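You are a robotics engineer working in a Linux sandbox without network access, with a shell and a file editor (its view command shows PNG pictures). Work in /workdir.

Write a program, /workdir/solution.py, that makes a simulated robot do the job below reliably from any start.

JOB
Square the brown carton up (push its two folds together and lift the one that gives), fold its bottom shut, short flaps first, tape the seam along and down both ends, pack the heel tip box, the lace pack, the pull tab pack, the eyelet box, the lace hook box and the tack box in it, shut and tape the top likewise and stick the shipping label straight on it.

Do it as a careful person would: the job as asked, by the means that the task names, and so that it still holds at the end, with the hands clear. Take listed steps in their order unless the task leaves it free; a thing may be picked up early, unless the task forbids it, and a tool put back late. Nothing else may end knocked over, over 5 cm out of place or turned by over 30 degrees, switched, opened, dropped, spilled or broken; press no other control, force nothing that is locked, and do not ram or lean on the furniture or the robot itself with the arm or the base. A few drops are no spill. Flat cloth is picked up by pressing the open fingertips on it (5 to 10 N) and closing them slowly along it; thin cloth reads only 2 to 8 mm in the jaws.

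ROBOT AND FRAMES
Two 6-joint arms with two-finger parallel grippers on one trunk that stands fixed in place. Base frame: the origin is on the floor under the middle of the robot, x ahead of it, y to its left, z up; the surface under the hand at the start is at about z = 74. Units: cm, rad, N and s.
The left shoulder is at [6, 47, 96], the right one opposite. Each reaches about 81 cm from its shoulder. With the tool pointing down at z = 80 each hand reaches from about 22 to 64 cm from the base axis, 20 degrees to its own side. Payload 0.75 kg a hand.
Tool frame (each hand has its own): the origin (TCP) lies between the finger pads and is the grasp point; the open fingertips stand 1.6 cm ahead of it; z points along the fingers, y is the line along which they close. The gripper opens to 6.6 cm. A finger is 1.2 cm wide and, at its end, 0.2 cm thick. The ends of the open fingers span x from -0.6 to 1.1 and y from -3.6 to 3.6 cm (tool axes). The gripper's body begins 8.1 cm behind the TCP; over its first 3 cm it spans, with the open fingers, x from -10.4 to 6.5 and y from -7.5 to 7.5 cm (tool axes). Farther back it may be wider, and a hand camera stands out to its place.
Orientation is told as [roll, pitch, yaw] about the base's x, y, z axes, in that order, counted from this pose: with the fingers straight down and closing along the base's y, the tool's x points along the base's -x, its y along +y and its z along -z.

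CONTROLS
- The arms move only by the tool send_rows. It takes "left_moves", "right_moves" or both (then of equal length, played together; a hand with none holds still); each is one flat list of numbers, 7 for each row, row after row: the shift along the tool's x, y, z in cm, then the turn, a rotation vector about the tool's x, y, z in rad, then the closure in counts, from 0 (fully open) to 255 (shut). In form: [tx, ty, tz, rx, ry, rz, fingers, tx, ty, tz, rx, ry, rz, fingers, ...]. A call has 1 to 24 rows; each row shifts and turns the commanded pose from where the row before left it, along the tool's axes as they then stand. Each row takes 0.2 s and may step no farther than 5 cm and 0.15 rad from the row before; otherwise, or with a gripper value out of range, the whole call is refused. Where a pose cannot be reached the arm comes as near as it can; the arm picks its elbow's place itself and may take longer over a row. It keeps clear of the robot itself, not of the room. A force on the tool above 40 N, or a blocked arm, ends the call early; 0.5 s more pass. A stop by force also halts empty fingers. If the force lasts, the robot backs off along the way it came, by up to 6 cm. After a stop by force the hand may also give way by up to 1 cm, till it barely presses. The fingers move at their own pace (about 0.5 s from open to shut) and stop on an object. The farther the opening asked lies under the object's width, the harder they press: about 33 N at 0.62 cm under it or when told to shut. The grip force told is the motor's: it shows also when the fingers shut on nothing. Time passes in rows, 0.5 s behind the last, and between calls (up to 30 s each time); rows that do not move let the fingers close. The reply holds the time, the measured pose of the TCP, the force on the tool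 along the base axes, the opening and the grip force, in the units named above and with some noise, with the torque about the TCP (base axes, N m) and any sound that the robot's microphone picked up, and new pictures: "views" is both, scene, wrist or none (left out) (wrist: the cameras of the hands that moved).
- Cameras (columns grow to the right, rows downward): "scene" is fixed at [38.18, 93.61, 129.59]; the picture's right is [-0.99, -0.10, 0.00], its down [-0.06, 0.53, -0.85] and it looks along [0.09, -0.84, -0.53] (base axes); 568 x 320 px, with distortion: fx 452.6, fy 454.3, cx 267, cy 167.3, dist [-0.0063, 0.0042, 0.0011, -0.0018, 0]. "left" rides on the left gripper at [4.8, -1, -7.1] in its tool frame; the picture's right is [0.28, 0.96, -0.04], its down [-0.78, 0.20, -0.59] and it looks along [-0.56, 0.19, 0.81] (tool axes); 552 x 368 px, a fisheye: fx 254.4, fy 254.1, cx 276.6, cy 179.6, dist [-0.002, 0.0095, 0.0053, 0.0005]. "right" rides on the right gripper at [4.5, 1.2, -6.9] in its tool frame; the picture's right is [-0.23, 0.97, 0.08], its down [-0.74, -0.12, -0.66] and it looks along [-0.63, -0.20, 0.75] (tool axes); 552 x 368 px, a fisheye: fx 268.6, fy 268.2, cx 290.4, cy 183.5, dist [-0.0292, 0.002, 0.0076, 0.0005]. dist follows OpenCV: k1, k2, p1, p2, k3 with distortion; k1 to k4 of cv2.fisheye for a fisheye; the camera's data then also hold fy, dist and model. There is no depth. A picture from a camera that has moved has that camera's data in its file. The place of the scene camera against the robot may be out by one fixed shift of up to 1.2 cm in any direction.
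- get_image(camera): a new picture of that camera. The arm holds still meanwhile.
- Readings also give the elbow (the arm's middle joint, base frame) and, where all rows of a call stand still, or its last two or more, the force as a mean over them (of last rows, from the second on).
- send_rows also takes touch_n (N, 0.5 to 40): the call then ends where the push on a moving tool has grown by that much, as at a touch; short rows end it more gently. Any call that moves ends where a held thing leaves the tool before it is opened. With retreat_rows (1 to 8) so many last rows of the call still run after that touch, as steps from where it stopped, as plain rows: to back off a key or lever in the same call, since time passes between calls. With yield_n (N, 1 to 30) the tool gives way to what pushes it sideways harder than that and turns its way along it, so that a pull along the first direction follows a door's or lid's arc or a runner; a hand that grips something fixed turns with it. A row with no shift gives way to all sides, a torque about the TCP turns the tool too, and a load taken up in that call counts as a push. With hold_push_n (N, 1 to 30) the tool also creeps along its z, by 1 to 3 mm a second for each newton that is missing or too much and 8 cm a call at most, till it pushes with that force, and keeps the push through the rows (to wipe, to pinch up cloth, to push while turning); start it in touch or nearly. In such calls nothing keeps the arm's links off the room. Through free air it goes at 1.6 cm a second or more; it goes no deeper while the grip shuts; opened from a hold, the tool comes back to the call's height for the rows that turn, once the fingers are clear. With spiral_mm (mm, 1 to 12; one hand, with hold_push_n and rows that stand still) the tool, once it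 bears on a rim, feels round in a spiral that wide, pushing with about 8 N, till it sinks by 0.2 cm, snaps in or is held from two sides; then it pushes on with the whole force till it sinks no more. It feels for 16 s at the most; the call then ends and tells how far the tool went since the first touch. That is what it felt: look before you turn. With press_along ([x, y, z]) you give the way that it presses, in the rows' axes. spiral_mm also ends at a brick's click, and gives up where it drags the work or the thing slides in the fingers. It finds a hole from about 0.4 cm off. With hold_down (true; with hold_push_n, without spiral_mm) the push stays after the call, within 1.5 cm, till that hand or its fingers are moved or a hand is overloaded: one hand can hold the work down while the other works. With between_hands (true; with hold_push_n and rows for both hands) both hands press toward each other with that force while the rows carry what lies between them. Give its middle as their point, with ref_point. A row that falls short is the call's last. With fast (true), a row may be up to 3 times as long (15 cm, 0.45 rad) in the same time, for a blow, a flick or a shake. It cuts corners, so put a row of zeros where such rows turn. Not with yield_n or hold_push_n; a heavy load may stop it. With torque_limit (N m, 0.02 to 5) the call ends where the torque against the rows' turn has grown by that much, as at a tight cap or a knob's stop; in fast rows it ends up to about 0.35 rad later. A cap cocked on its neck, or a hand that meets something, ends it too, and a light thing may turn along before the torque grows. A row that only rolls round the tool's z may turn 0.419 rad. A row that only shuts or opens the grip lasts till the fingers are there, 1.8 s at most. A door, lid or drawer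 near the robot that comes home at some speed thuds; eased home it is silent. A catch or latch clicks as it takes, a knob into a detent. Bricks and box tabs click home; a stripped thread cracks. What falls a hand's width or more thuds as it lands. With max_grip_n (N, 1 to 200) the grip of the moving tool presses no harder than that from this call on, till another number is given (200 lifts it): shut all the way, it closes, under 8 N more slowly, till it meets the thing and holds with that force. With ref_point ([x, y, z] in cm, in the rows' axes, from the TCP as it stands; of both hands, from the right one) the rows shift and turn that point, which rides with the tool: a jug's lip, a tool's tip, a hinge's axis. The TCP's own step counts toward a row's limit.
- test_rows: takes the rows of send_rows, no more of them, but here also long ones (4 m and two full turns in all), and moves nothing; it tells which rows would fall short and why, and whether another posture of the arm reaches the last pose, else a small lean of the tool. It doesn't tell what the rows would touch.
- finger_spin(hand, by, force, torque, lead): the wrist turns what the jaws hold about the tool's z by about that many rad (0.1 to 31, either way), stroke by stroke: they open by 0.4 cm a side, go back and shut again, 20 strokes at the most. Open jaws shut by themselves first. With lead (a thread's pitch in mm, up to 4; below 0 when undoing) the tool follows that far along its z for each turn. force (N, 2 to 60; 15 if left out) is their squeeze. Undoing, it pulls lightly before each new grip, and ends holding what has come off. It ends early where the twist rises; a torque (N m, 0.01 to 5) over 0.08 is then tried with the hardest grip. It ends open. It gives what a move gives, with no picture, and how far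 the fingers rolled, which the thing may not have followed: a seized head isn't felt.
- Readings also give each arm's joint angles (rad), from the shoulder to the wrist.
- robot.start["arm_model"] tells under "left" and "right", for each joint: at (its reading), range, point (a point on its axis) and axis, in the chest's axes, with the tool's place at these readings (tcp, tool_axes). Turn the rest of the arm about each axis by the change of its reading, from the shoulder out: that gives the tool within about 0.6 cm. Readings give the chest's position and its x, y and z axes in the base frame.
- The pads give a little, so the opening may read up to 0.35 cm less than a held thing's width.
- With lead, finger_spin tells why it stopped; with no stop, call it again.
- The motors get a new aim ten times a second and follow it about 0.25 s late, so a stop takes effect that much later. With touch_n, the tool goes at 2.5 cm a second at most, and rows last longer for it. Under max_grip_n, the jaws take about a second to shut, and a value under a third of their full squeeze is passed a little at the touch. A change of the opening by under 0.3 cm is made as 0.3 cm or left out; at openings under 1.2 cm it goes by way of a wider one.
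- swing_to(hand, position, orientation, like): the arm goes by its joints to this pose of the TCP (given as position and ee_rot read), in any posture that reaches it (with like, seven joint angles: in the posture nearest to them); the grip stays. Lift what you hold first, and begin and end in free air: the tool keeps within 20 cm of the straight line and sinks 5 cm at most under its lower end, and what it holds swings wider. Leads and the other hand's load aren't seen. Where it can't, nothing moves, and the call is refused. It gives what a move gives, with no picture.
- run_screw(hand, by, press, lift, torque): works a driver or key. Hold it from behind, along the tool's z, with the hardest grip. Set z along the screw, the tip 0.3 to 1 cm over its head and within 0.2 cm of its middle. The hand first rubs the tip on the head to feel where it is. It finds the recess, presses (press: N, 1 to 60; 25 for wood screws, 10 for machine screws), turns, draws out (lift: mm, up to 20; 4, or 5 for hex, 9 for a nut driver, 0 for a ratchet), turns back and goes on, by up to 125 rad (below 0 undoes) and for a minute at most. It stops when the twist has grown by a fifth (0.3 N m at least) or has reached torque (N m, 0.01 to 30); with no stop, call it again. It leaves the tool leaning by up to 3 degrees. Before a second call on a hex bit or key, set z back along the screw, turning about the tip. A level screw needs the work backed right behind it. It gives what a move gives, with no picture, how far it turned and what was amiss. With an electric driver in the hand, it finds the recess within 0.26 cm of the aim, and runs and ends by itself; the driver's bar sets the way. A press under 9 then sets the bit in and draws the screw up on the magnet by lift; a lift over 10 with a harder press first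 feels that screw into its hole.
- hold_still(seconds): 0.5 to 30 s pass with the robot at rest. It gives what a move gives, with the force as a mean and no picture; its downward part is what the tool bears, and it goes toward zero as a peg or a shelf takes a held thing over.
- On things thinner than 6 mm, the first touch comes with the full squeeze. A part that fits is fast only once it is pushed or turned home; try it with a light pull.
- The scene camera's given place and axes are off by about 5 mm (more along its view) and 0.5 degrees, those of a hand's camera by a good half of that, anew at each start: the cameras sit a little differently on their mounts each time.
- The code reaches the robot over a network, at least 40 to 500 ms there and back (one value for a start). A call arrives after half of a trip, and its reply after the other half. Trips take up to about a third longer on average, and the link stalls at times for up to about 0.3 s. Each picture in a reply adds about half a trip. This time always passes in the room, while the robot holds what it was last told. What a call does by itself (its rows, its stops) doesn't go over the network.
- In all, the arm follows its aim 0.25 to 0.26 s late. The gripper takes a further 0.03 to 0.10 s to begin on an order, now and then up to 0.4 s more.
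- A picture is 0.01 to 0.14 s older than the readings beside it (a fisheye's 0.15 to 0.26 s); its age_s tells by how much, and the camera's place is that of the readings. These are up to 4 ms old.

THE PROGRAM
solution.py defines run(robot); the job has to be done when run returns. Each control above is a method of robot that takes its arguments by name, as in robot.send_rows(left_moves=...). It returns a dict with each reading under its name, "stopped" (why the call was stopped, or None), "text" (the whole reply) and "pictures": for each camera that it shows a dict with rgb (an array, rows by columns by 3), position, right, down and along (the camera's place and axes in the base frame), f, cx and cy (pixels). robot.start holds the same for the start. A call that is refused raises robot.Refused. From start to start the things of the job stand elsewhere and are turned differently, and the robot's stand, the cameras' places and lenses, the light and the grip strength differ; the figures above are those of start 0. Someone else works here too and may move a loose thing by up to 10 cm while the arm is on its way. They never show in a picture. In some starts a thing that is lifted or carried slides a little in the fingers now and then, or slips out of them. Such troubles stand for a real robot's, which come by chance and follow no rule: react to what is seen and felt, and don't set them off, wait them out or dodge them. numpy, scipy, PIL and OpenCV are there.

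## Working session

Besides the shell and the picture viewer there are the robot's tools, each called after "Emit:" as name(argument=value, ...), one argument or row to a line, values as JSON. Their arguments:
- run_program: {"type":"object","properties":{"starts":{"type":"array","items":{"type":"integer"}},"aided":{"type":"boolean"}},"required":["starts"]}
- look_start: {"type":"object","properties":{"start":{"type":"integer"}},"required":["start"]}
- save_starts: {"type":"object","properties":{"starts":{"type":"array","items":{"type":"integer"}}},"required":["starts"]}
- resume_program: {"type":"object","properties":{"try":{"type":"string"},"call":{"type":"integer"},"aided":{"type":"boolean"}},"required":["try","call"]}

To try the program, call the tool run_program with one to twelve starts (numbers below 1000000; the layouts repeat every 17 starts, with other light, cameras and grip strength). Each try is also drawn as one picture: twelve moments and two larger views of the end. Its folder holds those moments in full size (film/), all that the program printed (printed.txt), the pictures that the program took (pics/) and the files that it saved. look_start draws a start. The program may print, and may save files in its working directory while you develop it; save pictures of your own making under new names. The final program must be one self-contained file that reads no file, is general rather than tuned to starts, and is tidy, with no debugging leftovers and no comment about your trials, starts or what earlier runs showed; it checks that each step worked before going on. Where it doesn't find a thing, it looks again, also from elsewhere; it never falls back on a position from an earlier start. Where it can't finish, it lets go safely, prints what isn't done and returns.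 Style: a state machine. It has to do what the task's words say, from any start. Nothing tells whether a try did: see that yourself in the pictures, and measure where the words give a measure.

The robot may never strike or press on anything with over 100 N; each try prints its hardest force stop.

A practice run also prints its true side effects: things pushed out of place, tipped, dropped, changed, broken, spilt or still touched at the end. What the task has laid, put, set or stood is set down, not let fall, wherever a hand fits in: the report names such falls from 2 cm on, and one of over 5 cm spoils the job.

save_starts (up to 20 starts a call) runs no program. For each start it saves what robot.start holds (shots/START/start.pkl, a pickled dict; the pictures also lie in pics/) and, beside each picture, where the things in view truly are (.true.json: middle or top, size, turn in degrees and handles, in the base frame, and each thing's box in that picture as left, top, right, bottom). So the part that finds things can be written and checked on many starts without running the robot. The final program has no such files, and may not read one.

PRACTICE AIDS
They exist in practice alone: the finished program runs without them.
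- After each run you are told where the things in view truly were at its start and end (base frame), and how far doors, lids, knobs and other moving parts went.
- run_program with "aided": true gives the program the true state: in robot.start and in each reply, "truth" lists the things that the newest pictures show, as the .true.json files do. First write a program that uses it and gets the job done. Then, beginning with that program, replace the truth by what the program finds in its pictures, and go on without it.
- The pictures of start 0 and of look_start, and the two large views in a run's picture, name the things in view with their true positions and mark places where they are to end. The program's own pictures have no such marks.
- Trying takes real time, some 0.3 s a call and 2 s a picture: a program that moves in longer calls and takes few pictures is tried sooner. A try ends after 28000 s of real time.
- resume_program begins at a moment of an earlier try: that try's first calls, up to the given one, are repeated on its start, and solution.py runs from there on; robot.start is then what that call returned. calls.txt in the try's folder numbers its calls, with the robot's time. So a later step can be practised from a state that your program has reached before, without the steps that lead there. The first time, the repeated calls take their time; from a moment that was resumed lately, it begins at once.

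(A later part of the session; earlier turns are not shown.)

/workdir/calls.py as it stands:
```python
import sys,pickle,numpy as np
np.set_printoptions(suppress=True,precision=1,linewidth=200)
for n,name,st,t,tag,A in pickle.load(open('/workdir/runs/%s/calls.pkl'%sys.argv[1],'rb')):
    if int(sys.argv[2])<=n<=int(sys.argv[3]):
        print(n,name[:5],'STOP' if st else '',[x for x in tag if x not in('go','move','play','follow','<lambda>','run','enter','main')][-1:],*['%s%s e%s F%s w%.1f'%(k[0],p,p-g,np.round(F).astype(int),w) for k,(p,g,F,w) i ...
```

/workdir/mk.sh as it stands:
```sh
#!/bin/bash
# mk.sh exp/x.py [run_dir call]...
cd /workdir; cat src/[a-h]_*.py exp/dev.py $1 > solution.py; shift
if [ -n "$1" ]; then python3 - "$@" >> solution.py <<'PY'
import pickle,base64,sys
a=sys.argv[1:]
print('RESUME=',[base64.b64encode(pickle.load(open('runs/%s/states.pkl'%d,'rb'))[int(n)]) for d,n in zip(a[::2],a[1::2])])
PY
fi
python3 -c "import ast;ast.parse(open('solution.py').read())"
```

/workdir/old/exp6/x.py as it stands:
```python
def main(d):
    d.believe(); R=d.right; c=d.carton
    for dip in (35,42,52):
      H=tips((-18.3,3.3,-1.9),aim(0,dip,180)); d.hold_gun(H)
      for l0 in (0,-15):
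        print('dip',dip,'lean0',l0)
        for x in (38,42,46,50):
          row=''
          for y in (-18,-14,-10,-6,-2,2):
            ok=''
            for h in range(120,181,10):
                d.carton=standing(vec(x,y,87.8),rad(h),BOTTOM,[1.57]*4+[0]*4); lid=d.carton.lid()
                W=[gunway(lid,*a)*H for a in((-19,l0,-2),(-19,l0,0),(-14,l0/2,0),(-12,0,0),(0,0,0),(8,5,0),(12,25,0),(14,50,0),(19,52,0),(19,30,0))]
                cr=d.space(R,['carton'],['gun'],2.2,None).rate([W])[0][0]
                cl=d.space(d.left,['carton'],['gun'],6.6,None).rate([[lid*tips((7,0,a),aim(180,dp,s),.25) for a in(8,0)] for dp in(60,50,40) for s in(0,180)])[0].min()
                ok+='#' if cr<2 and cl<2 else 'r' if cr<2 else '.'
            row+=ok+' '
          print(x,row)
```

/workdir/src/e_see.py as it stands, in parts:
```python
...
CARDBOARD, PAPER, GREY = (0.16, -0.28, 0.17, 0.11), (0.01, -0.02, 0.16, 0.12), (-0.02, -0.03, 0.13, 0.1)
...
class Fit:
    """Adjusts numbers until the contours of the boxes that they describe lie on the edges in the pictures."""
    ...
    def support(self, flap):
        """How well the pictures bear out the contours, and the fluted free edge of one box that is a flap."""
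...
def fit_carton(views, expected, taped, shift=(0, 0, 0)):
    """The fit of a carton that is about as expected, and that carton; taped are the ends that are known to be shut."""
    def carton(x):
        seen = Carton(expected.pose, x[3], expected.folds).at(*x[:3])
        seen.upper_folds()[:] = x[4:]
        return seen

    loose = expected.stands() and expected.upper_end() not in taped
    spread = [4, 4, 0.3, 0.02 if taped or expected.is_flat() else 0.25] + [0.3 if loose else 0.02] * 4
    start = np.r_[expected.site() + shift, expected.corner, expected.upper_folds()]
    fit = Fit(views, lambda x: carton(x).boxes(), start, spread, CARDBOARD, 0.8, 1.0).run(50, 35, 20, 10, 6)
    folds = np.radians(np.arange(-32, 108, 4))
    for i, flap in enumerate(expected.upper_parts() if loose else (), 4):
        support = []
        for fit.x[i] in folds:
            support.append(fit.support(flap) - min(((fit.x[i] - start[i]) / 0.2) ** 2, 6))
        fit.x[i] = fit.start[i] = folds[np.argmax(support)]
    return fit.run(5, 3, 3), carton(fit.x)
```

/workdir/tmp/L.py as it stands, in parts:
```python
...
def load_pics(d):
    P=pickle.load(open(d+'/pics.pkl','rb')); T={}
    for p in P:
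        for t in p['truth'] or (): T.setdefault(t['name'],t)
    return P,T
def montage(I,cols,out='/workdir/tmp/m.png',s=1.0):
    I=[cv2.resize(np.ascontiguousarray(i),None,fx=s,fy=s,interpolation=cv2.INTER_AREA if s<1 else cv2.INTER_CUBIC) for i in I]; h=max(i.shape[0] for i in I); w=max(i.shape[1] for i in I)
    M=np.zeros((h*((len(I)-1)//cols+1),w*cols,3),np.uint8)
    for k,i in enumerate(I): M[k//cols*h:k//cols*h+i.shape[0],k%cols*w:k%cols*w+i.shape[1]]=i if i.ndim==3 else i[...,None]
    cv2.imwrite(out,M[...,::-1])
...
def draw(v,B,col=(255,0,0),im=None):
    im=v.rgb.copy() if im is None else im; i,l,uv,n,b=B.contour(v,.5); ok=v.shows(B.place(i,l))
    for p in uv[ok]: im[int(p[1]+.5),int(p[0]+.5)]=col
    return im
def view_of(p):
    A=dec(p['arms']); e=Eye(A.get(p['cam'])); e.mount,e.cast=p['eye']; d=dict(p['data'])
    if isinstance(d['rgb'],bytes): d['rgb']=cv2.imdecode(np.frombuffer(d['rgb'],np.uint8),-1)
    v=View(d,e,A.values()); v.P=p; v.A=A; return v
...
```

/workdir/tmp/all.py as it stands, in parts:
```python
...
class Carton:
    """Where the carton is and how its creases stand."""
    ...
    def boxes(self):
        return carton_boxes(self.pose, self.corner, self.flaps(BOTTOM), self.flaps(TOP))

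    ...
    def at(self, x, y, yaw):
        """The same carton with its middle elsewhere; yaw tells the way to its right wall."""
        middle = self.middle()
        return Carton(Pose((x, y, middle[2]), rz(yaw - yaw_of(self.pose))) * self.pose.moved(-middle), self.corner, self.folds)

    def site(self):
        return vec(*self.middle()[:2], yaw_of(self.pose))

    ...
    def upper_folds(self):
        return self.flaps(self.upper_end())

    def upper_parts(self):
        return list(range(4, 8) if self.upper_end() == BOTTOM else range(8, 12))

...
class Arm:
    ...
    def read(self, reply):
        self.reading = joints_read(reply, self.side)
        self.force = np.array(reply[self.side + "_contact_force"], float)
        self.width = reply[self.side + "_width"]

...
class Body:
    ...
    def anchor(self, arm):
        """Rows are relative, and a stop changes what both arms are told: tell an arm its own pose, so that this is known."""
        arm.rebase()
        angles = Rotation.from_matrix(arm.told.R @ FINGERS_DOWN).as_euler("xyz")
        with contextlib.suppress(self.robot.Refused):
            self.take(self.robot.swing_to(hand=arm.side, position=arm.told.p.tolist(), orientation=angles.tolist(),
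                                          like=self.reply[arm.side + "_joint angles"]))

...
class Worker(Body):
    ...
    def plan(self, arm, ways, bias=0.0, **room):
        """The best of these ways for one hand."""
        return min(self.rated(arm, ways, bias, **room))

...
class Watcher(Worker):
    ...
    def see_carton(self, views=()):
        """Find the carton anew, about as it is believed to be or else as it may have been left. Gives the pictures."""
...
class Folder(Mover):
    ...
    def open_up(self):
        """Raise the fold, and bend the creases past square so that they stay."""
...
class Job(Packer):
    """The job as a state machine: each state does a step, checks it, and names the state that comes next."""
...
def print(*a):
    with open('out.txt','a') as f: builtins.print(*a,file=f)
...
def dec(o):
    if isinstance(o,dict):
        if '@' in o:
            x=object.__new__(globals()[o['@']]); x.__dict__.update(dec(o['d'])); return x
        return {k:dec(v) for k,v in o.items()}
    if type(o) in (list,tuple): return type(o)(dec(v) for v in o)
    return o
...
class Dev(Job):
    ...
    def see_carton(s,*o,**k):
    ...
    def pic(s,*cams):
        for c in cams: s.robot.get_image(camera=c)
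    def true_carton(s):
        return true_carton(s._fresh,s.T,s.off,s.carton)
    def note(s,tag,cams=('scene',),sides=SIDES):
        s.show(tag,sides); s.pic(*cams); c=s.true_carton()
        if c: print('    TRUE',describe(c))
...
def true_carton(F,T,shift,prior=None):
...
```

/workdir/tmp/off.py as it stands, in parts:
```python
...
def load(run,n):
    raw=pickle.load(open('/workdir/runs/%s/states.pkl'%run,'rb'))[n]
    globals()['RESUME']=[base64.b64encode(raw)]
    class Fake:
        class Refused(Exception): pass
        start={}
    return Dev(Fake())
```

```bash
cd /workdir && cat > tmp/fs.py <<'E'
exec(open('/workdir/tmp/L.py').read())
run=sys.argv[1]; a,b=int(sys.argv[2]),int(sys.argv[3])
P,T=load_pics('/workdir/runs/'+run)
g=[p for p in P if a<=p['n']<=b]
V=[view_of(p) for p in g]; exp=dec(g[-1]['carton'])
print([ (p['n'],p['cam'],p['tag']) for p in g], np.degrees(exp.upper_folds()))
def carton(x):
    seen = Carton(exp.pose, x[3], exp.folds).at(*x[:3]); seen.upper_folds()[:] = x[4:]; return seen
start=np.r_[exp.site(), exp.corner, exp.upper_folds()]
fit = Fit(V, lambda x: carton(x).boxes(), start, [4,4,.3,.02]+[.3]*4, CARDBOARD, 0.8, 1.0).run(50, 35, 20, 10, 6)
print(np.degrees(fit.x[4:]),fit.share)
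folds = np.radians(np.arange(-32, 108, 4))
for i, flap in enumerate(exp.upper_parts(), 4):
    s=[]
    for fit.x[i] in folds: s.append(fit.support(flap))
    print(i,np.round(s,0))
    fit.x[i]=fit.start[i]=folds[np.argmax(np.array(s)-np.minimum(((folds-start[i])/.2)**2,6))]
fit.run(5,3,3); print(np.degrees(fit.x[4:]),fit.share)
montage([draw(v,carton(fit.x).boxes()) for v in V],2)
E
python3 tmp/fs.py 123_start341 501 504; grep -n "def support" -A14 src/e_see.py
```

```text
[(502, 'left', ['main', 'run', 'enter', 'shut_long_flaps', 'tuck', 'see_carton', 'see_carton', 'look', 'pictures']), (503, 'right', ['main', 'run', 'enter', 'shut_long_flaps', 'tuck', 'see_carton', 'see_carton', 'look', 'pictures']), (504, 'scene', ['run', 'main', 'run', 'enter', 'shut_long_flaps', 'tuck', 'see_carton', 'see_carton', 'pictures'])] [ 2.4 87.  52.  87. ]
[ 1.36 90.84 48.62 88.18] 0.7709750566893424
4 [-81. -83. -82. -81. -79. -80. -71. -35.  17.  -1. -58. -63. -71. -71. -78. -77. -77. -74. -68. -52. -58. -73. -74. -63. -66. -65. -45. -13.  -7.   6.  16.  26.  32.  31.  30.]
5 [ -5.  -9. -10.  -9. -16. -23. -23. -28. -35. -41. -42. -44. -48. -46. -43. -46. -45. -41. -40. -23. -19. -12. -10. -10.  -6.   8.  16.  13.  23.  37.  55.  45.  29.  26.  29.]
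6 [-130. -129. -101. -104.  -81.  -90.  -88.  -77.  -82.  -84.  -89.  -87.  -97. -113.  -83.  -69.  -65.  -50.   -7.   42.   53.   35.    9.   -9.   -9.   -1.    3.  -27.  -43.  -51.  -26.  -16.    5.
    0.  -22.]
7 [-107. -104. -103. -101.  -99.  -99.  -94.  -75.  -71.  -64.  -66.  -64.  -63.  -65.  -66.  -66.  -62.  -59.  -59.  -59.  -43.  -32.  -26.  -18.   -6.   -7.   25.   20.   38.   55.   57.   41.   38.
   37.   29.]
[95.96 90.03 48.1  85.99] 0.7989031078610603
134:    def support(self, flap):
135-        """How well the pictures bear out the contours, and the fluted free edge of one box that is a flap."""
136-        boxes = self.shape(self.x)
137-        marks = list(self.marks(boxes, 3))
138-        plain = np.concatenate([mark[4] for mark in marks])
139-        total = (np.minimum(plain / self.PLAIN / 2, 1) / (1 + (self.misses(self.x, marks) / 2) ** 4) - 0.75).sum()
140-        rim = boxes.parts[flap][0](boxes.half[flap] * np.linspace((-0.9, 0, 1), (0.9, 0, 1), 16))
141-        for view, shift in zip(self.views, self.shifts):
142-            pixels, sight = view.project(rim), rim - view.pose.p
143-            seen = view.shows(rim, pixels) & (boxes.depths(view.pose.p, unit(sight)).min(0) > np.linalg.norm(sight, axis=1) - 0.8)
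144-            across = unit(pixels[-1] - pixels[0])[::-1] * (1, -1)
145-            line = sample(view.colour, (pixels + shift)[:, None] + across * np.arange(-3, 4)[:, None])
146-            contrast = np.linalg.norm(np.ptp(line, axis=1), axis=1) / (np.linalg.norm(line.mean(1), axis=1) + 30)
147-            total += (np.minimum(contrast * view.likeness(line, self.tint).max(1) / 0.15, 2) - 1)[seen].sum()
148-        return total
```

View /workdir/tmp/m.png

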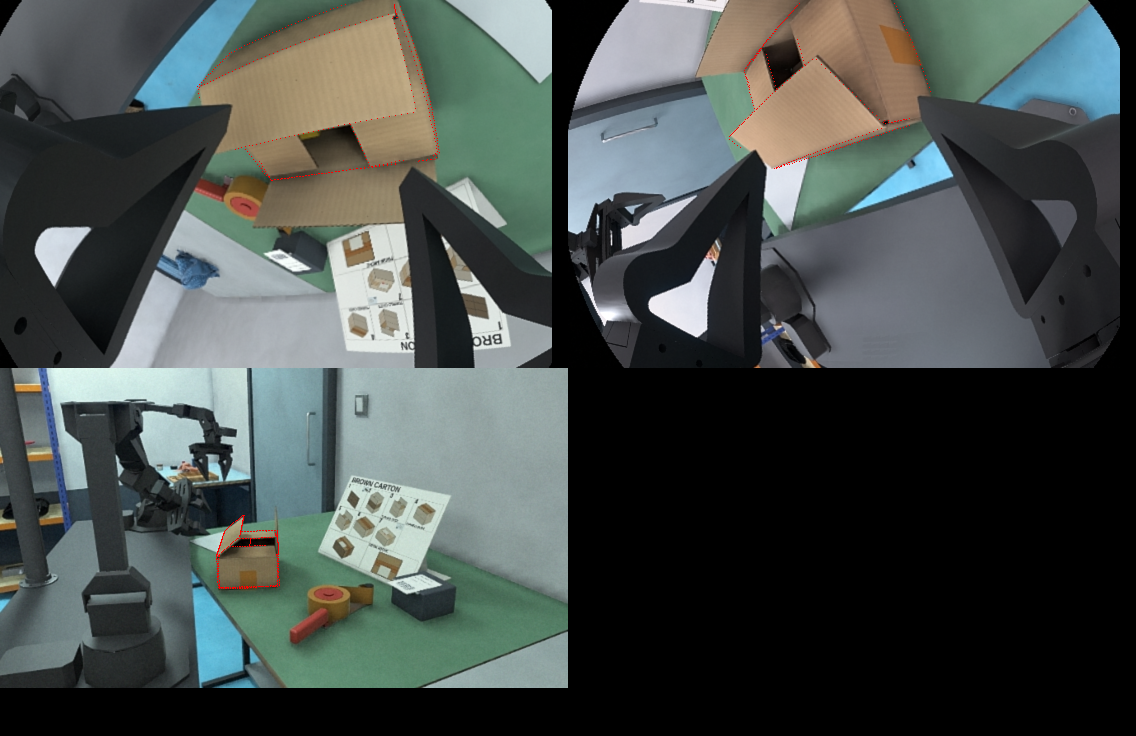

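```bash
cd /workdir && cat tmp/ed.py && python3 - <<'E'
s=open('src/e_see.py').read()
a="support.append(fit.support(flap) - min(((fit.x[i] - start[i]) / 0.2) ** 2, 6))"
b="""more = fit.x[i] - start[i]
            support.append(fit.support(flap) - min((more / 0.2) ** 2, 6) - 20 * max(more - 0.5, 0))"""
if a in s:
    open('src/e_see.py','w').write(s.replace(a,b))
E
sed -n 392,402p src/e_see.py; grep -E "^==|^!!" runs/123_start332/out.txt | head -5; cat runs/122_start332/printed.txt; python3 calls.py 122_start332 72 135 | cut -c1-220
```

```text
def sub(f,a,b,n=1):
    s=open('/workdir/'+f).read(); assert s.count(a)>=1,(f,a[:60]); assert n!=1 or s.count(a)==1,('many',f,a[:60]); open('/workdir/'+f,'w').write(s.replace(a,b))
def between(f,a,b,new):
    s=open('/workdir/'+f).read(); i=s.index(a); j=s.index(b,i) if b else len(s); open('/workdir/'+f,'w').write(s[:i]+new+s[j:])
    start = np.r_[expected.site() + shift, expected.corner, expected.upper_folds()]
    fit = Fit(views, lambda x: carton(x).boxes(), start, spread, CARDBOARD, 0.8, 1.0).run(50, 35, 20, 10, 6)
    folds = np.radians(np.arange(-32, 108, 4))
    for i, flap in enumerate(expected.upper_parts() if loose else (), 4):
        support = []
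        for fit.x[i] in folds:
            more = fit.x[i] - start[i]
            support.append(fit.support(flap) - min((more / 0.2) ** 2, 6) - 20 * max(more - 0.5, 0))
        fit.x[i] = fit.start[i] = folds[np.argmax(support)]
    return fit.run(5, 3, 3), carton(fit.x)
== survey #0 t0 real0 cpu0
== take_stock #54 t130 real96 cpu3
== square_up #60 t145 real125 cpu16
== stand #92 t225 real205 cpu19
== shut_short_flaps #105 t257 real233 cpu22
square_up: stopped in row 3 (left hand): the force on the tool passed its limit at 40 N (the readings are from after the stop); the commanded pose is now the measured one
square_up: the carton has not stayed open
square_up: the carton has not stayed open
square_up: the carton has not stayed open
square_up: the carton has not stayed open
Not done: squaring the carton up, shutting and taping the bottom, packing the heel tip box, packing the lace pack, packing the pull tab pack, packing the eyelet box, packing the lace hook box, packing the tack box, shutting and taping the top, sticking the label on straightTraceback (most recent call last):
  File "/workdir/calls.py", line 3, in <module>
    for n,name,st,t,tag,A in pickle.load(open('/workdir/runs/%s/calls.pkl'%sys.argv[1],'rb')):
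                                         ~~~~^^^^^^^^^^^^^^^^^^^^^^^^^^^^^^^^^^^^^^^^^^^^^^^
FileNotFoundError: [Errno 2] No such file or directory: '/workdir/runs/122_start332/calls.pkl'
```

```bash
cd /workdir && ls runs/122_start332 runs/122_start332/film; ls runs/122_start332/pics | grep png | tr '\n' ' '; sed -n 72,175p runs/122_start332/calls.txt | cut -c1-110
```

```text
runs/122_start332:
calls.txt
film
film.png
pics
printed.txt
solution.py

runs/122_start332/film:
00_0s.png
01_19s.png
02_51s.png
03_87s.png
04_118s.png
05_162s.png
06_186s.png
07_226s.png
08_269s.png
09_330s.png
10_378s.png
11_430s.png
000_left.png 000_right.png 000_scene.png 005_left.png 006_right.png 007_scene.png 010_left.png 011_right.png 014_left.png 015_right.png 019_left.png 022_left.png 026_left.png 028_left.png 031_left.png 034_left.png 038_left.png 040_left.png 046_right.png 048_right.png 051_right.png 054_right.png 060_right.png 062_right.png 066_right.png 069_right.png 074_left.png 076_left.png 079_left.png 082_scene.png 093_left.png 094_right.png 095_scene.png 097_scene.png 120_left.png 121_right.png 122_scene.png 124_scene.png 138_left.png 139_right.png 140_scene.png 146_left.png 147_right.png 148_scene.png 150_scene.png 160_left.png 161_right.png 162_scene.png 168_left.png 169_right.png 170_scene.png 172_scene.png 182_left.png 183_right.png 184_scene.png 190_left.png 191_right.png 192_scene.png 194_scene.png 204_left.png 205_right.png 206_scene.png 72 180.6 s get_image
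73 181.2 s get_image
74 181.8 s get_image
75 185.4 s send_rows
76 185.8 s get_image
77 188.4 s send_rows
78 189.5 s send_rows
79 191.2 s send_rows
80 195.4 s send_rows
81 199.2 s send_rows
82 201.7 s send_rows
83 202.9 s swing_to
84 204.0 s swing_to
85 205.4 s send_rows
86 206.5 s swing_to
87 207.7 s swing_to
88 209.2 s send_rows
89 210.3 s swing_to
90 211.4 s swing_to
91 212.9 s send_rows
92 214.8 s send_rows
93 216.4 s send_rows
94 218.3 s send_rows
95 224.2 s send_rows
96 224.6 s get_image
97 225.3 s get_image
98 225.9 s get_image
99 232.6 s send_rows
100 233.0 s get_image
101 235.6 s send_rows
102 238.7 s send_rows
103 241.2 s send_rows
104 242.5 s swing_to
105 243.6 s swing_to
106 245.7 s send_rows
107 249.8 s send_rows
108 253.0 s send_rows
109 259.0 s hold_still
110 262.7 s send_rows
111 267.8 s send_rows
112 268.1 s get_image
113 268.7 s get_image
114 269.4 s get_image
115 271.9 s send_rows
116 273.8 s send_rows
117 275.3 s send_rows
118 277.2 s send_rows
119 279.6 s send_rows
120 280.0 s get_image
121 280.6 s get_image
122 281.2 s get_image
123 285.4 s send_rows
124 285.9 s get_image
125 288.4 s send_rows
126 290.7 s send_rows
127 294.1 s send_rows
128 298.2 s send_rows
129 301.3 s send_rows
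130 307.2 s hold_still
131 310.9 s send_rows
132 316.0 s send_rows
133 316.4 s get_image
134 317.1 s get_image
135 317.7 s get_image
136 320.1 s send_rows
137 322.1 s send_rows
138 323.6 s send_rows
139 325.5 s send_rows
140 327.9 s send_rows
141 328.3 s get_image
142 329.0 s get_image
143 329.8 s get_image
144 333.9 s send_rows
145 334.3 s get_image
146 336.9 s send_rows
147 338.9 s send_rows
148 342.2 s send_rows
149 346.4 s send_rows
150 349.5 s send_rows
151 355.4 s hold_still
152 359.1 s send_rows
153 364.4 s send_rows
154 364.8 s get_image
155 365.5 s get_image
156 366.2 s get_image
157 368.6 s send_rows
158 370.5 s send_rows
159 372.0 s send_rows
160 373.9 s send_rows
161 376.4 s send_rows
162 376.8 s get_image
163 377.4 s get_image
164 378.1 s get_image
165 382.3 s send_rows
166 382.8 s get_image
167 385.3 s send_rows
168 387.2 s send_rows
169 390.5 s send_rows
170 394.6 s send_rows
171 397.8 s send_rows
172 403.7 s hold_still
173 407.5 s send_rows
174 412.5 s send_rows
175 412.9 s get_image
```

```bash
cd /workdir && cat exp/dev.py | head -150
```

```text
np.set_printoptions(suppress=True, precision=2, linewidth=200)
import traceback, time, pickle, builtins, base64, zlib, sys, copy
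def print(*a):
    with open('out.txt','a') as f: builtins.print(*a,file=f)
Pose.__repr__=lambda self:"%s z%s x%s" % (np.round(self.p, 2), np.round(self.R[:, 2], 3), np.round(self.R[:, 0], 3))
def enc(o):
    if isinstance(o,dict): return {k:enc(v) for k,v in o.items()}
    if type(o) in (list,tuple): return type(o)(enc(v) for v in o)
    if type(o).__name__ in globals() and hasattr(o,'__dict__'): return {'@':type(o).__name__,'d':enc(o.__dict__)}
    return o
def dec(o):
    if isinstance(o,dict):
        if '@' in o:
            x=object.__new__(globals()[o['@']]); x.__dict__.update(dec(o['d'])); return x
        return {k:dec(v) for k,v in o.items()}
    if type(o) in (list,tuple): return type(o)(dec(v) for v in o)
    return o
class Spy:
    def __init__(s,robot): s._r=robot; s.n=0; s.Refused=robot.Refused; s.start=dict(robot.start); s.hook=None; s.before=None
    def __getattr__(s,name):
        def call(**k):
            if s.before: s.before()
            s.n+=1
            r=getattr(s._r,name)(**k)
            if s.hook: s.hook(name,r)
            return r
        return call
def jac(link,q):
    P=link.frames(q)[2]; J=np.zeros((6,6))
    for i in range(6):
        d=np.zeros(6); d[i]=1e-4; Q=link.frames(q+d)[2]; J[:3,i]=(Q.p-P.p)/1e-4/100; J[3:,i]=turn_of(Q.R@P.R.T)/1e-4
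    return J
def real(a): return a.force+np.linalg.solve(jac(a.link,a.q).T,vec(.25,2.2,1.9,.05,.15,0)*a.drift)[:3]
class Stop(BaseException): pass
class Dev(Job):
    until=None
    def __init__(s, robot):
        spy=Spy(robot); s.T={}; s._fresh={}; s._states={}; s._pics=[]; s._calls=[]; s.v={}; s.off=np.zeros(3); s.state=None; s._t=time.time()
        res=globals().get('RESUME')
        if res:
            st=dec(min((pickle.loads(zlib.decompress(base64.b64decode(r))) for r in res),key=lambda q:abs(q['reply']['t']-spy.start.get('t',0))+sum(norm(np.subtract(q['reply'][k],spy.start.get(k,0))) for k in ('left_position','right_position')))); spy.start={**st['reply'],**spy.start}
            spy.start.setdefault('arm_model',{k:{'point':[0,[6,y,0]]} for k,y in zip(SIDES,(47,-47))})
        Job.__init__(s,spy); spy.hook=s.hook
        if res:
            spy.n=st.pop('n'); st.pop('reply'); arms=st.pop('arms'); eyes=st.pop('eyes'); s.__dict__.update(st)
            for k in SIDES: s.arms[k].__dict__.update(arms[k].__dict__)
            for k,e in s.eyes.items(): e.mount,e.cast=eyes[k].mount,eyes[k].cast
            s.survey=getattr(s,s.state)
        else: s.hook('start',spy.start)
    def enter(s,state):
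        s.state=state.__name__; s.snap(); print('== %s #%d t%.0f real%.0f cpu%.0f'%(s.state,s.robot.n,s.reply.get('t',0),time.time()-s._t,time.process_time()))
        if s.until and s.until(): raise Stop()
        return state()
    def report(s,state,e):
        print('!! #%d'%s.robot.n,state.__name__,str(e)[:80],[(f.name,f.lineno) for f in traceback.extract_tb(e.__traceback__)][2:]); s.show('at')
    def begin(s,plan,*g,**k):
        print('   #%d begin %s cost %.1f choice %s'%(s.robot.n,traceback.extract_stack()[-2].name,plan.cost,getattr(plan.choice,'cost',str(plan.choice)[:20])),[a.side[0] for a in plan.ways]); return Job.begin(s,plan,*g,**k)
    def shift(s,plan,there):
        print('   shift to',there.site()*(1,1,57.3)); return Job.shift(s,plan,there)
    def see_carton(s,*o,**k):
        e=s.carton
        try: return Job.see_carton(s,*o,**k)
        finally:
            c=s.carton; t=s.true_carton()
            far=lambda a,b,k: np.abs(np.r_[(a.middle()-b.middle())/.6,wrap(yaw_of(a.pose)-yaw_of(b.pose),math.pi)/.03,(a.corner-b.corner)/.04,(a.upper_folds()-b.upper_folds())/.15]).max()>k
            if far(e,c,3): print('       meant',describe(e))
            print('       seen ',describe(c))
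            if t and far(t,c,1): print('       TRUE ',describe(t))
    def take_stock(s):
        if 'brown carton' in s.T and not s.off.any(): s.off=s.carton.boxes().p[0]-s.T['brown carton']['centre']; print('   off',s.off)
        return Job.take_stock(s)
    def see_grasp(s):
        Job.see_grasp(s); g=s._fresh.get('red tape gun')
        if g: G=(s.right.pose*s.grasp.inv()).inv(); print('       TRUE gun',G(g['centre']+s.off)-(-14.13,5.05,0),G(g['handles'][0]+s.off)-(-23.5,3.3,0))
    def see_gun(s):
        Job.see_gun(s); g=s._fresh.get('red tape gun')
        if s.gun_has_fallen: print('   gun',(gun_site(s.gun)*(1,1,57.3,57.3,57.3)).round(),*(('TRUE',g['yaw'],g.get('tilt'),(s.gun(-14.13,5.05,0)-g['centre']-s.off).round(1),(s.gun(-23.5,3.3,0)-g['handles'][0]-s.off).round(1)) if g else ()))
    def snap(s):
        st={k:v for k,v in s.__dict__.items() if k[0]!='_' and k not in('robot','left','right','reply','views','survey','until','carried')}
        st.update(n=s.robot.n,reply={k:v for k,v in s.reply.items() if k not in('pictures','truth')})
        s._states[s.robot.n]=zlib.compress(pickle.dumps(enc(st)))
    def hook(s,name,r):
        if r.get('truth') and r.get('pictures'):
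            for t in r['truth']: s.T[t['name']]=t; s._fresh[t['name']]=t
        for c,p in (r.get('pictures') or {}).items():
            p=dict(p); p['rgb']=cv2.imencode('.png',np.asarray(p['rgb'],np.uint8))[1].tobytes()
            s._pics.append(dict(n=s.robot.n,cam=c,data=p,truth=r.get('truth'),arms=enc(s.arms),eye=(s.eyes[c].mount,s.eyes[c].cast),carton=copy.deepcopy(enc(s.carton)),table=s.table,things=enc(s.things),taped=set(s.taped),off=s.off,grasp=enc(s.grasp),halves=dict(s.halves),tag=[f.name for f in traceback.extract_stack()[-11:-2]]))
        if name!='get_image':
            if name!='start': s._fresh={}
            s._calls.append((s.robot.n,name,r.get('stopped'),r.get('t'),[f.name for f in traceback.extract_stack()[-8:-4]],{k:(a.link.frames(joints_read(r,k)+a.offsets)[2](0,0,TIP),a.goal(0,0,TIP),r[k+'_contact_force'],r[k+'_width']) for k,a in s.arms.items() if k+'_contact_force' in r}))
            for l in r.get('text','').split('\n'):
                if l and not l.startswith(('t:','left_','right_','chest','truth','pictures','taken')) and 'joints allow' not in l and 'stops so far' not in l: print('   TXT',s.robot.n,l.split(' (the readings')[0].split('; the commanded')[0][:140])
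    def show(s,tag,sides=SIDES):
        for k in sides:
            a=s.arms[k]; m=a.pose; g=a.goal
            print(f"   #{s.robot.n} {tag} {k[0]} tip{m(0,0,TIP).round(1)} e{m.p-g.p} F{a.force.round()} w{a.width}")
    def pic(s,*cams):
        for c in cams: s.robot.get_image(camera=c)
    def true_carton(s):
        return true_carton(s._fresh,s.T,s.off,s.carton)
    def note(s,tag,cams=('scene',),sides=SIDES):
        s.show(tag,sides); s.pic(*cams); c=s.true_carton()
        if c: print('    TRUE',describe(c))
    def why(s,arm,way,**room):
        sp=s.space(arm,**room); q=arm.link.solve(np.array([a.p for a in way]),np.array([a.R for a in way])); q=np.unwrap(q,axis=1)
        print(arm.side,'cost',sp.rate([way])[0],'stretch',arm.link.span(q[0]).round())
        for k in (0,1): print('   slack',arm.link.slack(q[k]-arm.offsets),'bend',q[k,:,4].round(1))
        print('   free',sp.clearance(q[0]).round(1))
    def save(s):
        s.snap()
        pickle.dump(s._pics,open('pics.pkl','wb')); pickle.dump(s._calls,open('calls.pkl','wb')); pickle.dump(s._states,open('states.pkl','wb'))
WALLS=('front','right','back','left')
PARTS=['brown carton']+['brown carton %s wall'%w for w in WALLS[1:]]+['brown carton %s %s flap'%(w,e) for e in('bottom','top') for w in WALLS]
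def describe(c):
    return "(%.1f %.1f %.1f) yaw %.1f up %.2f corner %.1f"%(*c.middle(),math.degrees(yaw_of(c.pose)),c.pose.R[2,2],math.degrees(c.corner))+f" {np.degrees(c.upper_folds()).round().astype(int)}"
def true_carton(F,T,shift,prior=None):
    corner=prior.corner if prior else rad(2)
    for k in (1,2,3):
        if PARTS[k] in F: corner=rad(F[PARTS[k]]['now'] if k!=2 else 180-F[PARTS[k]]['now'])
    c=Carton(Pose(),corner,[rad(T[n]['now']) if n in T else 0 for n in PARTS[4:]]); B=c.boxes(); a=[];b=[]
    for k,n in enumerate(PARTS):
        if n in F:
            a.append(B.p[k]); b.append(F[n]['centre']+shift)
            if k>=4: a.append(flap_frame(wall_frames(c.pose,corner)[k%4],k%4,BOTTOM if k<8 else TOP,0).p); b.append(F[n]['pivot']+shift)
    if len(a)<3: return None
    a=np.array(a); b=np.array(b)
    if np.linalg.svd(a-a.mean(0))[1][1]<2: return None
    R=Rotation.align_vectors(b-b.mean(0),a-a.mean(0))[0].as_matrix(); c.pose=Pose(b.mean(0)-R@a.mean(0),R)
    return c
def run(robot):
    d=Dev(robot)
    try: main(d)
    except Stop: pass
    except Exception:
        e=sys.exc_info(); print('FAIL',repr(e[1])[:200],[(f.name,f.lineno) for f in traceback.extract_tb(e[2])][1:])
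    print('END #%d t%.0f real%.0f'%(d.robot.n,d.reply.get('t',0),time.time()-d._t)); d.save()
def gunchk(s,tag,cams=('scene',)):
    s.pic(*cams); c=s.true_carton(); lid=s.carton.lid(); L=lid.inv(); R=s.right
    G=L*R.pose*s.grasp.inv(); Gg=L*R.goal*s.grasp.inv(); g=s._fresh.get('red tape gun')
    t='#%d %s roller goal%s e%s F%s w%.2f'%(s.robot.n,tag,Gg.p.round(1),(G.p-Gg.p).round(1),(L.R@R.force).round(),R.width)
    if g: t+=' gun%s%s'%((L(g['centre']+s.off)-G(-14.13,5.05,0)).round(1),(L(g['handles'][0]+s.off)-G(-23.5,3.3,0)).round(1))
    if c: t+=' box%s r%s %s'%(L(c.middle()+c.pose.R[:,2]*c.upper_end()*5.25).round(1),np.degrees(L.R@turn_of(c.pose.R@s.carton.pose.R.T)).round(1),np.degrees(c.folds).round().astype(int))
    print(re.sub(' +',' ',t+' L e%s'%(L.R@(s.left.pose.p-s.left.goal.p)).round(1)))
```

```bash
cd /workdir && cat > exp/rc.py <<'E'
def main(d):
    for a in d.arms.values(): a.read(d.reply); d.anchor(a)
    d.pic('scene','left','right'); d.carton=d.true_carton() or d.carton; d.doubts=[]; d.see_carton()
    def follow(s,plan,first,last=None,**o):
        n=len(list(plan.ways.values())[0])
        for i in range(n)[first:last]:
            Job.follow(s,plan,i,i+1,**o); s.note('st%d'%i,cams=('scene','left','right') if i in(1,3,5,7,11) else ('scene',))
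    Dev.follow=follow
    d.setbacks=1
    d.open_up()
E
./mk.sh exp/rc.py 123_start332 60
```

```text
(no output)
```

Emit:
resume_program(
  try="122_start332",
  call=98,
  aided=true,
)

```text
start 332: the program ran to its end; ended at 300 s after 60 calls; force stops 3, the hardest at 40 N; side effects: none; picture: runs/124_start332/film.png
truly, at the start (base frame, cm): brown carton middle [48.7, 4.2, 75.1], turned -114.0 degrees; heel tip box middle [55.4, 37.1, 77.3], turned 87.0 degrees; brown carton inside top [44.6, 6.0, 83.8], turned -114.0 degrees; lace pack middle [63.2, 42.3, 76.7], turned 118.0 degrees; pull tab pack middle [62.8, 28.6, 76.6], turned 56.0 degrees; eyelet box middle [54.2, 25.3, 77.0], turned 92.0 degrees; lace hook box middle [48.9, 31.9, 77.0], turned 143.0 degrees; tack box middle [69.3, 35.2, 76.9], turned -46.0 degrees; shipping label middle [63.6, -45.3, 82.4], turned -127.0 degrees; brown carton back bottom flap middle [33.1, -7.4, 76.1], turned to 0.0 degrees (shut 90.0, open 0.0); brown carton back wall middle [41.6, -11.3, 76.1], turned to 178.0 degrees (shut 90.0, open 0.0); brown carton left bottom flap middle [41.9, 11.1, 75.8], turned to 0.0 degrees (shut 90.0, open 0.0); brown carton front bottom flap middle [40.1, 8.1, 75.1], turned to 0.0 degrees (shut 90.0, open 0.0); spares board middle [58.7, 32.9, 75.2], turned -52.0 degrees; brown carton back top flap middle [50.2, -15.2, 76.1], turned to 0.0 degrees (shut 90.0, open 0.0); brown carton left wall middle [50.1, 7.4, 75.8], turned to 2.0 degrees (shut 90.0, open 0.0)
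truly, at the end (base frame, cm): brown carton middle [39.0, 2.6, 75.1], turned -75.0 degrees; heel tip box middle [55.4, 37.1, 77.3], turned 87.0 degrees; brown carton inside top [34.7, 1.5, 83.8], turned -75.0 degrees; lace pack middle [63.2, 42.3, 76.7], turned 118.0 degrees; pull tab pack middle [62.8, 28.6, 76.6], turned 56.0 degrees; eyelet box middle [54.2, 25.3, 77.0], turned 92.0 degrees; lace hook box middle [48.9, 31.9, 77.0], turned 143.0 degrees; tack box middle [69.3, 35.2, 76.9], turned -46.0 degrees; shipping label middle [63.6, -45.3, 82.4], turned -127.0 degrees; brown carton back bottom flap middle [33.5, -13.4, 84.9], turned to 0.1 degrees (shut 90.0, open 0.0); brown carton left bottom flap middle [29.0, 5.2, 80.2], turned to -0.0 degrees (shut 90.0, open 0.0); brown carton back wall middle [42.6, -11.0, 84.9], turned to 146.1 degrees (shut 90.0, open 0.0); brown carton left wall middle [37.7, 7.5, 80.2], turned to 33.9 degrees (shut 90.0, open 0.0); brown carton right bottom flap middle [35.1, -18.2, 79.9], turned to 0.4 degrees (shut 90.0, open 0.0); brown carton left top flap middle [46.4, 9.8, 80.2], turned to 0.1 degrees (shut 90.0, open 0.0); brown carton front bottom flap middle [29.9, 0.3, 75.1], turned to 0.8 degrees (shut 90.0, open 0.0)
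truly, parts that move: brown carton back bottom flap turns from 90 (shut) to 0 (open) degrees: 0 at the start, 0 to 0.1 on the way, 0.1 at the end; brown carton back wall turns from 90 (shut) to 0 (open) degrees: 178 at the start, 83.7 to 178 on the way, 146.1 at the end; brown carton left bottom flap turns from 90 (shut) to 0 (open) degrees: 0 at the start, 0 to 0 on the way, -0 at the end; brown carton front bottom flap turns from 90 (shut) to 0 (open) degrees: 0 at the start, 0 to 0.9 on the way, 0.8 at the end; brown carton back top flap turns from 90 (shut) to 0 (open) degrees: 0 at the start, 0 to 0.1 on the way, 0.1 at the end; brown carton left wall turns from 90 (shut) to 0 (open) degrees: 2 at the start, 2 to 96.3 on the way, 33.9 at the end; brown carton left top flap turns from 90 (shut) to 0 (open) degrees: 0 at the start, 0 to 0.1 on the way, 0.1 at the end; brown carton front top flap turns from 90 (shut) to 0 (open) degrees: 0 at the start, 0 to 0.9 on the way, 0.8 at the end
```

```bash
cd /workdir && cat runs/124_start332/out.txt | cut -c1-200; cat tmp/pv.py
```

```text
   carton share 0.91
       seen  (41.4 -6.1 77.8) yaw -74.7 up 0.00 corner 17.1 [1 1 0 0]
   #69 begin open_up cost 2.4 choice (-1, np.float64(8.0) ['l', 'r']
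   #72 st1 l tip[35.7 14.6 75.6] e[-0.04  0.13 -0.03] F[ 2. -3.  6.] w6.6
   #72 st1 r tip[ 46.3 -23.3  80.5] e[ 0.03 -0.11 -0.02] F[4. 1. 6.] w6.6
    TRUE (41.1 -6.2 77.8) yaw -75.3 up 0.00 corner 17.1 [1 0 0 0]
   #76 st2 l tip[36.  14.  75.3] e[0.04 0.47 0.04] F[-14.  19.  14.] w6.6
   #76 st2 r tip[ 45.7 -20.7  82. ] e[ 0.34 -0.84  0.05] F[-2. -7. -7.] w6.6
    TRUE (41.0 -5.2 78.9) yaw -74.9 up -0.00 corner 25.4 [1 0 0 0]
   #78 st3 l tip[36.2 13.6 75.4] e[0.18 0.13 0.14] F[ 5. -2. -1.] w6.6
   #78 st3 r tip[ 45.  -18.9  85.9] e[-0.   -0.24 -0.02] F[ -2.  -2. -10.] w6.6
    TRUE (40.8 -4.6 80.9) yaw -75.3 up 0.00 corner 40.7 [1 0 0 0]
   #82 st4 l tip[36.6 11.8 75.5] e[ 0.09  0.23 -0.21] F[1. 1. 5.] w6.6
   #82 st4 r tip[ 45.  -18.6  89.1] e[ 0.03 -0.37 -0.15] F[-0. -2. -9.] w6.6
    TRUE (41.1 -5.3 82.4) yaw -75.4 up -0.00 corner 49.0 [1 0 0 0]
   #84 st5 l tip[37.6  8.2 75.6] e[ 0.07  0.16 -0.04] F[-7.  9.  9.] w6.6
   #84 st5 r tip[ 44.9 -18.6  91.7] e[-0.05 -0.24  0.01] F[-2. -0. -9.] w6.6
    TRUE (41.4 -7.0 83.7) yaw -75.2 up 0.00 corner 62.9 [1 0 0 0]
   #88 st6 l tip[38.1  5.8 75.7] e[-0.02  0.08  0.07] F[-6.  8.  9.] w6.6
   #88 st6 r tip[ 44.6 -17.   92.8] e[ 0.09 -0.34  0.13] F[-12.  -9.  -5.] w6.6
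    TRUE (41.6 -7.2 84.3) yaw -75.3 up -0.00 corner 79.5 [1 0 0 0]
   #90 st7 l tip[38.2  5.8 75.7] e[0.1  0.11 0.09] F[ 1. -2.  6.] w6.6
   #90 st7 r tip[ 43.7 -13.5  92.1] e[ 0.2  -0.37 -0.14] F[-15. -13.  -2.] w6.6
    TRUE (41.1 -5.3 83.9) yaw -75.0 up -0.00 corner 96.3 [1 0 0 0]
   #94 st8 l tip[37.   9.6 81.2] e[-0.03  0.06  0.02] F[  8.  -7. -10.] w6.6
   #94 st8 r tip[ 43.6 -13.3  92. ] e[ 0.1  -0.2  -0.19] F[-16. -12.  -3.] w6.6
    TRUE (40.4 -2.8 83.9) yaw -75.0 up 0.00 corner 74.8 [1 0 0 0]
   #96 st9 l tip[32.1 27.  95. ] e[-0.19  0.05 -0.12] F[10. -4. -2.] w6.6
   #96 st9 r tip[ 43.5 -13.2  92. ] e[ 0.02 -0.09 -0.17] F[-13.  -9.  -1.] w6.6
    TRUE (40.7 -3.7 80.0) yaw -75.3 up -0.00 corner 33.9 [1 0 0 0]
   #98 st10 l tip[32.1 27.1 95.1] e[-0.2   0.14 -0.07] F[12. -5. -2.] w6.6
   #98 st10 r tip[ 42.8 -10.8  92.1] e[-0.09 -0.17 -0.14] F[-15. -11.  -1.] w6.6
    TRUE (40.7 -3.7 80.0) yaw -75.3 up -0.00 corner 33.9 [1 0 0 0]
   #100 st11 l tip[32.1 27.1 95.1] e[-0.2   0.14 -0.07] F[12. -5. -4.] w6.6
   #100 st11 r tip[42.1 -7.9 91.8] e[ 0.04 -0.24 -0.09] F[-14. -12.  -1.] w6.6
    TRUE (40.7 -3.7 80.1) yaw -75.3 up -0.00 corner 33.9 [1 0 0 0]
   #104 st12 l tip[32.1 27.1 95.1] e[-0.2   0.14 -0.07] F[12. -5. -3.] w6.6
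   #104 st12 r tip[41.4 -5.5 90.7] e[ 0.03 -0.18 -0.23] F[-15. -11.   1.] w6.6
    TRUE (40.7 -3.7 80.0) yaw -75.2 up 0.00 corner 33.9 [1 0 0 0]
   #106 st13 l tip[32.1 27.1 95.1] e[-0.2   0.14 -0.07] F[12. -5. -4.] w6.6
   #106 st13 r tip[41.1 -3.7 89.6] e[ 0.13 -0.08 -0.12] F[3. 2. 6.] w6.6
    TRUE (40.7 -3.7 80.0) yaw -75.2 up 0.00 corner 33.9 [1 0 0 0]
   #109 st14 l tip[32.1 27.1 95.1] e[-0.2   0.14 -0.07] F[11. -5. -3.] w6.6
   #109 st14 r tip[41.1 -4.5 90.3] e[-0.06 -0.06 -0.11] F[ 4.  4. -6.] w6.6
    TRUE (40.7 -3.7 80.0) yaw -75.2 up 0.00 corner 33.9 [1 0 0 0]
   #111 st15 l tip[32.1 27.1 95.1] e[-0.2   0.14 -0.07] F[11. -5. -4.] w6.6
   #111 st15 r tip[42.4 -9.5 92.9] e[-0.03 -0.22 -0.06] F[-2. -0. -9.] w6.6
    TRUE (40.7 -3.7 80.0) yaw -75.2 up 0.00 corner 33.9 [1 0 0 0]
   #113 st16 l tip[32.1 27.1 95.1] e[-0.2   0.14 -0.07] F[11. -5. -4.] w6.6
   #113 st16 r tip[ 43.3 -12.2  93.9] e[ 0.09 -0.16 -0.04] F[ 0.  1. -8.] w6.6
    TRUE (40.7 -3.7 80.0) yaw -75.2 up 0.00 corner 33.9 [1 0 0 0]
   #115 st17 l tip[32.1 27.1 95.1] e[-0.2   0.14 -0.07] F[12. -5. -3.] w6.6
   #115 st17 r tip[ 44.4 -16.9  97.2] e[-0.1  -0.2  -0.18] F[-0. -0. -9.] w6.6
    TRUE (40.7 -3.7 80.0) yaw -75.2 up 0.00 corner 33.9 [1 0 0 0]
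   carton share 0.93
       meant (41.7 -7.4 83.7) yaw -74.7 up 0.00 corner 80.0 [0 0 0 0]
       seen  (40.9 -3.7 80.1) yaw -74.9 up 0.00 corner 33.8 [ 0  1 -1  0]
END #120 t298 real78
"""pv.py cols scale run:n,n,n ... : montage of pictures by call number (a-b ranges ok)"""
import sys; sys.path.insert(0,'/workdir/tmp')
from L import *
I=[]
for a in sys.argv[3:]:
    run,ns=a.split(':'); d=glob.glob('/workdir/runs/'+run.replace('/','_start'))[0]; P=pickle.load(open(d+'/pics.pkl','rb'))
    for n in ns.split(','):
        cam=n[-1] if n[-1] in 'lrs' else ''; n=n.rstrip('lrs'); lo,hi=(map(int,n.split('-')) if '-' in n else (int(n),int(n)))
        for p in P:
            if lo<=p['n']<=hi and p['cam'].startswith(cam):
                im=cv2.imdecode(np.frombuffer(p['data']['rgb'],np.uint8),-1); cv2.putText(im,'%s #%d'%(run,p['n']),(5,22),0,.7,(255,255,0),2); I.append(im)
montage(I,int(sys.argv[1]),s=float(sys.argv[2]))
```

```bash
cd /workdir && python3 tmp/pv.py 3 0.8 124/332:70-72r,80-82r,86-88s,92-94s,92-94r,95s; python3 - <<'E'
import pickle
print([(p['n'],p['cam'][0]) for p in pickle.load(open('/workdir/runs/124_start332/pics.pkl','rb'))])
E
```

```text
[(63, 's'), (64, 'l'), (65, 'r'), (67, 'l'), (68, 'r'), (69, 's'), (71, 's'), (73, 's'), (74, 'l'), (75, 'r'), (77, 's'), (79, 's'), (80, 'l'), (81, 'r'), (83, 's'), (85, 's'), (86, 'l'), (87, 'r'), (89, 's'), (91, 's'), (92, 'l'), (93, 'r'), (95, 's'), (97, 's'), (99, 's'), (101, 's'), (102, 'l'), (103, 'r'), (105, 's'), (107, 's'), (110, 's'), (112, 's'), (114, 's'), (116, 's'), (118, 'l'), (119, 'r'), (120, 's')]
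```

View /workdir/tmp/m.png

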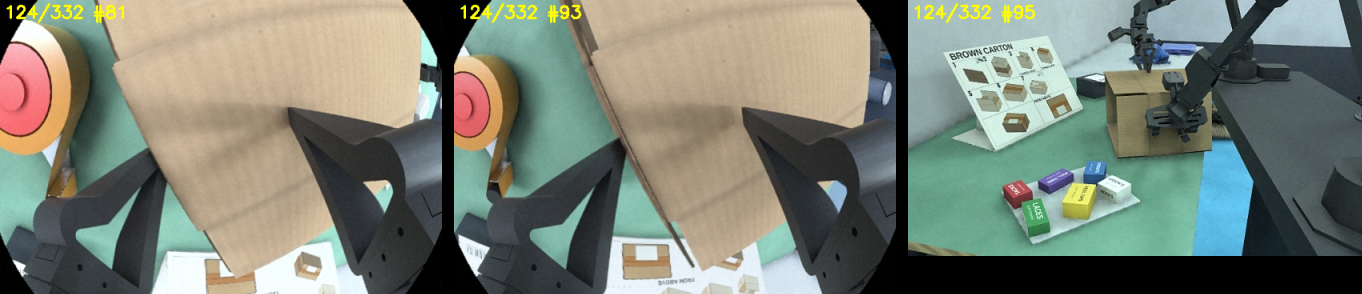

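```bash
cd /workdir && sed -n '/== square_up/,/== stand/p' runs/123_start332/out.txt | cut -c1-200; python3 calls.py 123_start332 72 92 | cut -c1-200
```

```text
== square_up #60 t145 real125 cpu16
   site 14 0.8491769567027696
   shift to [ 38.9   -0.49 -82.87]
   #60 begin shift cost 0.3 choice 3 ['l', 'r']
   pressed [(19, np.float64(1.3)), (24, np.float64(0.6))]
   pressed [(4, np.float64(1.6)), (19, np.float64(1.1))]
   carton share 0.93
       seen  (39.9 -0.5 75.6) yaw -84.2 up 0.00 corner 2.2 [-1  0 -1  1]
   #75 begin open_up cost 0.3 choice (-1, np.float64(8.0) ['l', 'r']
   pinch -0.027441630747209733 1.2197124194596256 2.5384152815187293
   given 1.8193621594694538
   carton share 0.91
       seen  (40.2 -0.6 83.8) yaw -84.0 up 0.00 corner 85.7 [0 0 0 0]
== stand #92 t225 real205 cpu19
72 send_  ['arrives'] l[31.5 11.1 98.2] e[-0.1 -0.1 -0.1] F[ 1 -3 -9] w6.6 r[28.4 -8.7 98.5] e[ 0.  0. -0.] F[  0   0 -10] w6.6
76 send_  ['arrives'] l[37.5 21.  82.1] e[-0.2 -0.1 -0.1] F[ 2 -2  6] w6.6 r[ 42.4 -18.   83.9] e[0.5 0.4 0.2] F[1 2 5] w6.6
78 send_  ['open_up'] l[37.7 21.2 75.6] e[-0.   0.1 -0. ] F[ 2 -1  5] w6.6 r[ 42.2 -18.5  76.3] e[ 0.2 -0.1  0.2] F[ 1 -1 12] w6.6
79 send_  ['lift_fold'] l[37.7 21.3 75.2] e[0.  0.2 0.2] F[-4  4 17] w6.6 r[ 42.2 -18.5  76.3] e[ 0.3 -0.1  0.7] F[ 1 -4 21] w6.6
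80 send_  ['lift_fold'] l[37.9 20.2 75.3] e[0.1 0.1 0.1] F[-8  7 12] w6.6 r[ 42.  -18.6  77.3] e[ 0.1 -0.1 -0. ] F[14  8 -7] w6.6
81 send_  ['settle'] l[37.9 20.2 75.3] e[0.1 0.1 0.1] F[-6  7 11] w6.6 r[ 42.  -18.5  77.3] e[ 0. -0. -0.] F[15  7 -8] w6.6
82 send_  ['lift_fold'] l[38.  20.4 75.2] e[0.2 0.3 0. ] F[-6 11 12] w6.6 r[ 42.6 -17.1  79.1] e[ 1.  -2.2 -0.7] F[  1 -18  -8] w6.6
83 send_  ['lift_fold'] l[38.1 20.5 75.3] e[0.3 0.4 0.1] F[ 4  5 15] w6.5 r[ 42.5 -14.5  86.1] e[ 1.1 -1.4  0.2] F[ -2 -15  -3] w6.6
84 send_  ['open_up'] l[39.1 12.9 75.6] e[0.5 0.8 0. ] F[ 1  9 10] w6.6 r[41.2 -7.1 93.7] e[0.4 0.3 1.5] F[ -8 -10  11] w6.5
85 send_  ['open_up'] l[36.5 34.1 95. ] e[ 0.1  0.1 -0.1] F[ 2 -2 -9] w6.6 r[41.2 -7.  93.7] e[0.4 0.4 1.5] F[ -9 -10  10] w6.5
86 send_  ['open_up'] l[36.5 34.1 95.1] e[ 0.1  0.1 -0.1] F[ 2 -1 -9] w6.6 r[39.8  2.8 90.2] e[-0.1  0.4  0.4] F[-12 -13   2] w6.6
87 hold_  ['square_up'] l[36.5 34.1 95.1] e[ 0.1  0.1 -0.1] F[ 2 -2 -9] w6.6 r[39.8  2.8 90.2] e[-0.   0.4  0.4] F[-13 -14   3] w6.6
88 send_  ['open_up'] l[36.5 34.1 95.1] e[ 0.1  0.1 -0.1] F[ 2 -1 -8] w6.6 r[ 41.2 -10.9  97.4] e[-0.   0.1  0. ] F[16 15  2] w6.6
89 send_  ['arrives'] l[ 29.   11.1 104.4] e[-0.  -0.   0.1] F[ 1 -2 -6] w6.6 r[ 29.5  -9.6 106.4] e[ 0.   0.1 -0.1] F[10 14  7] w6.6
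```

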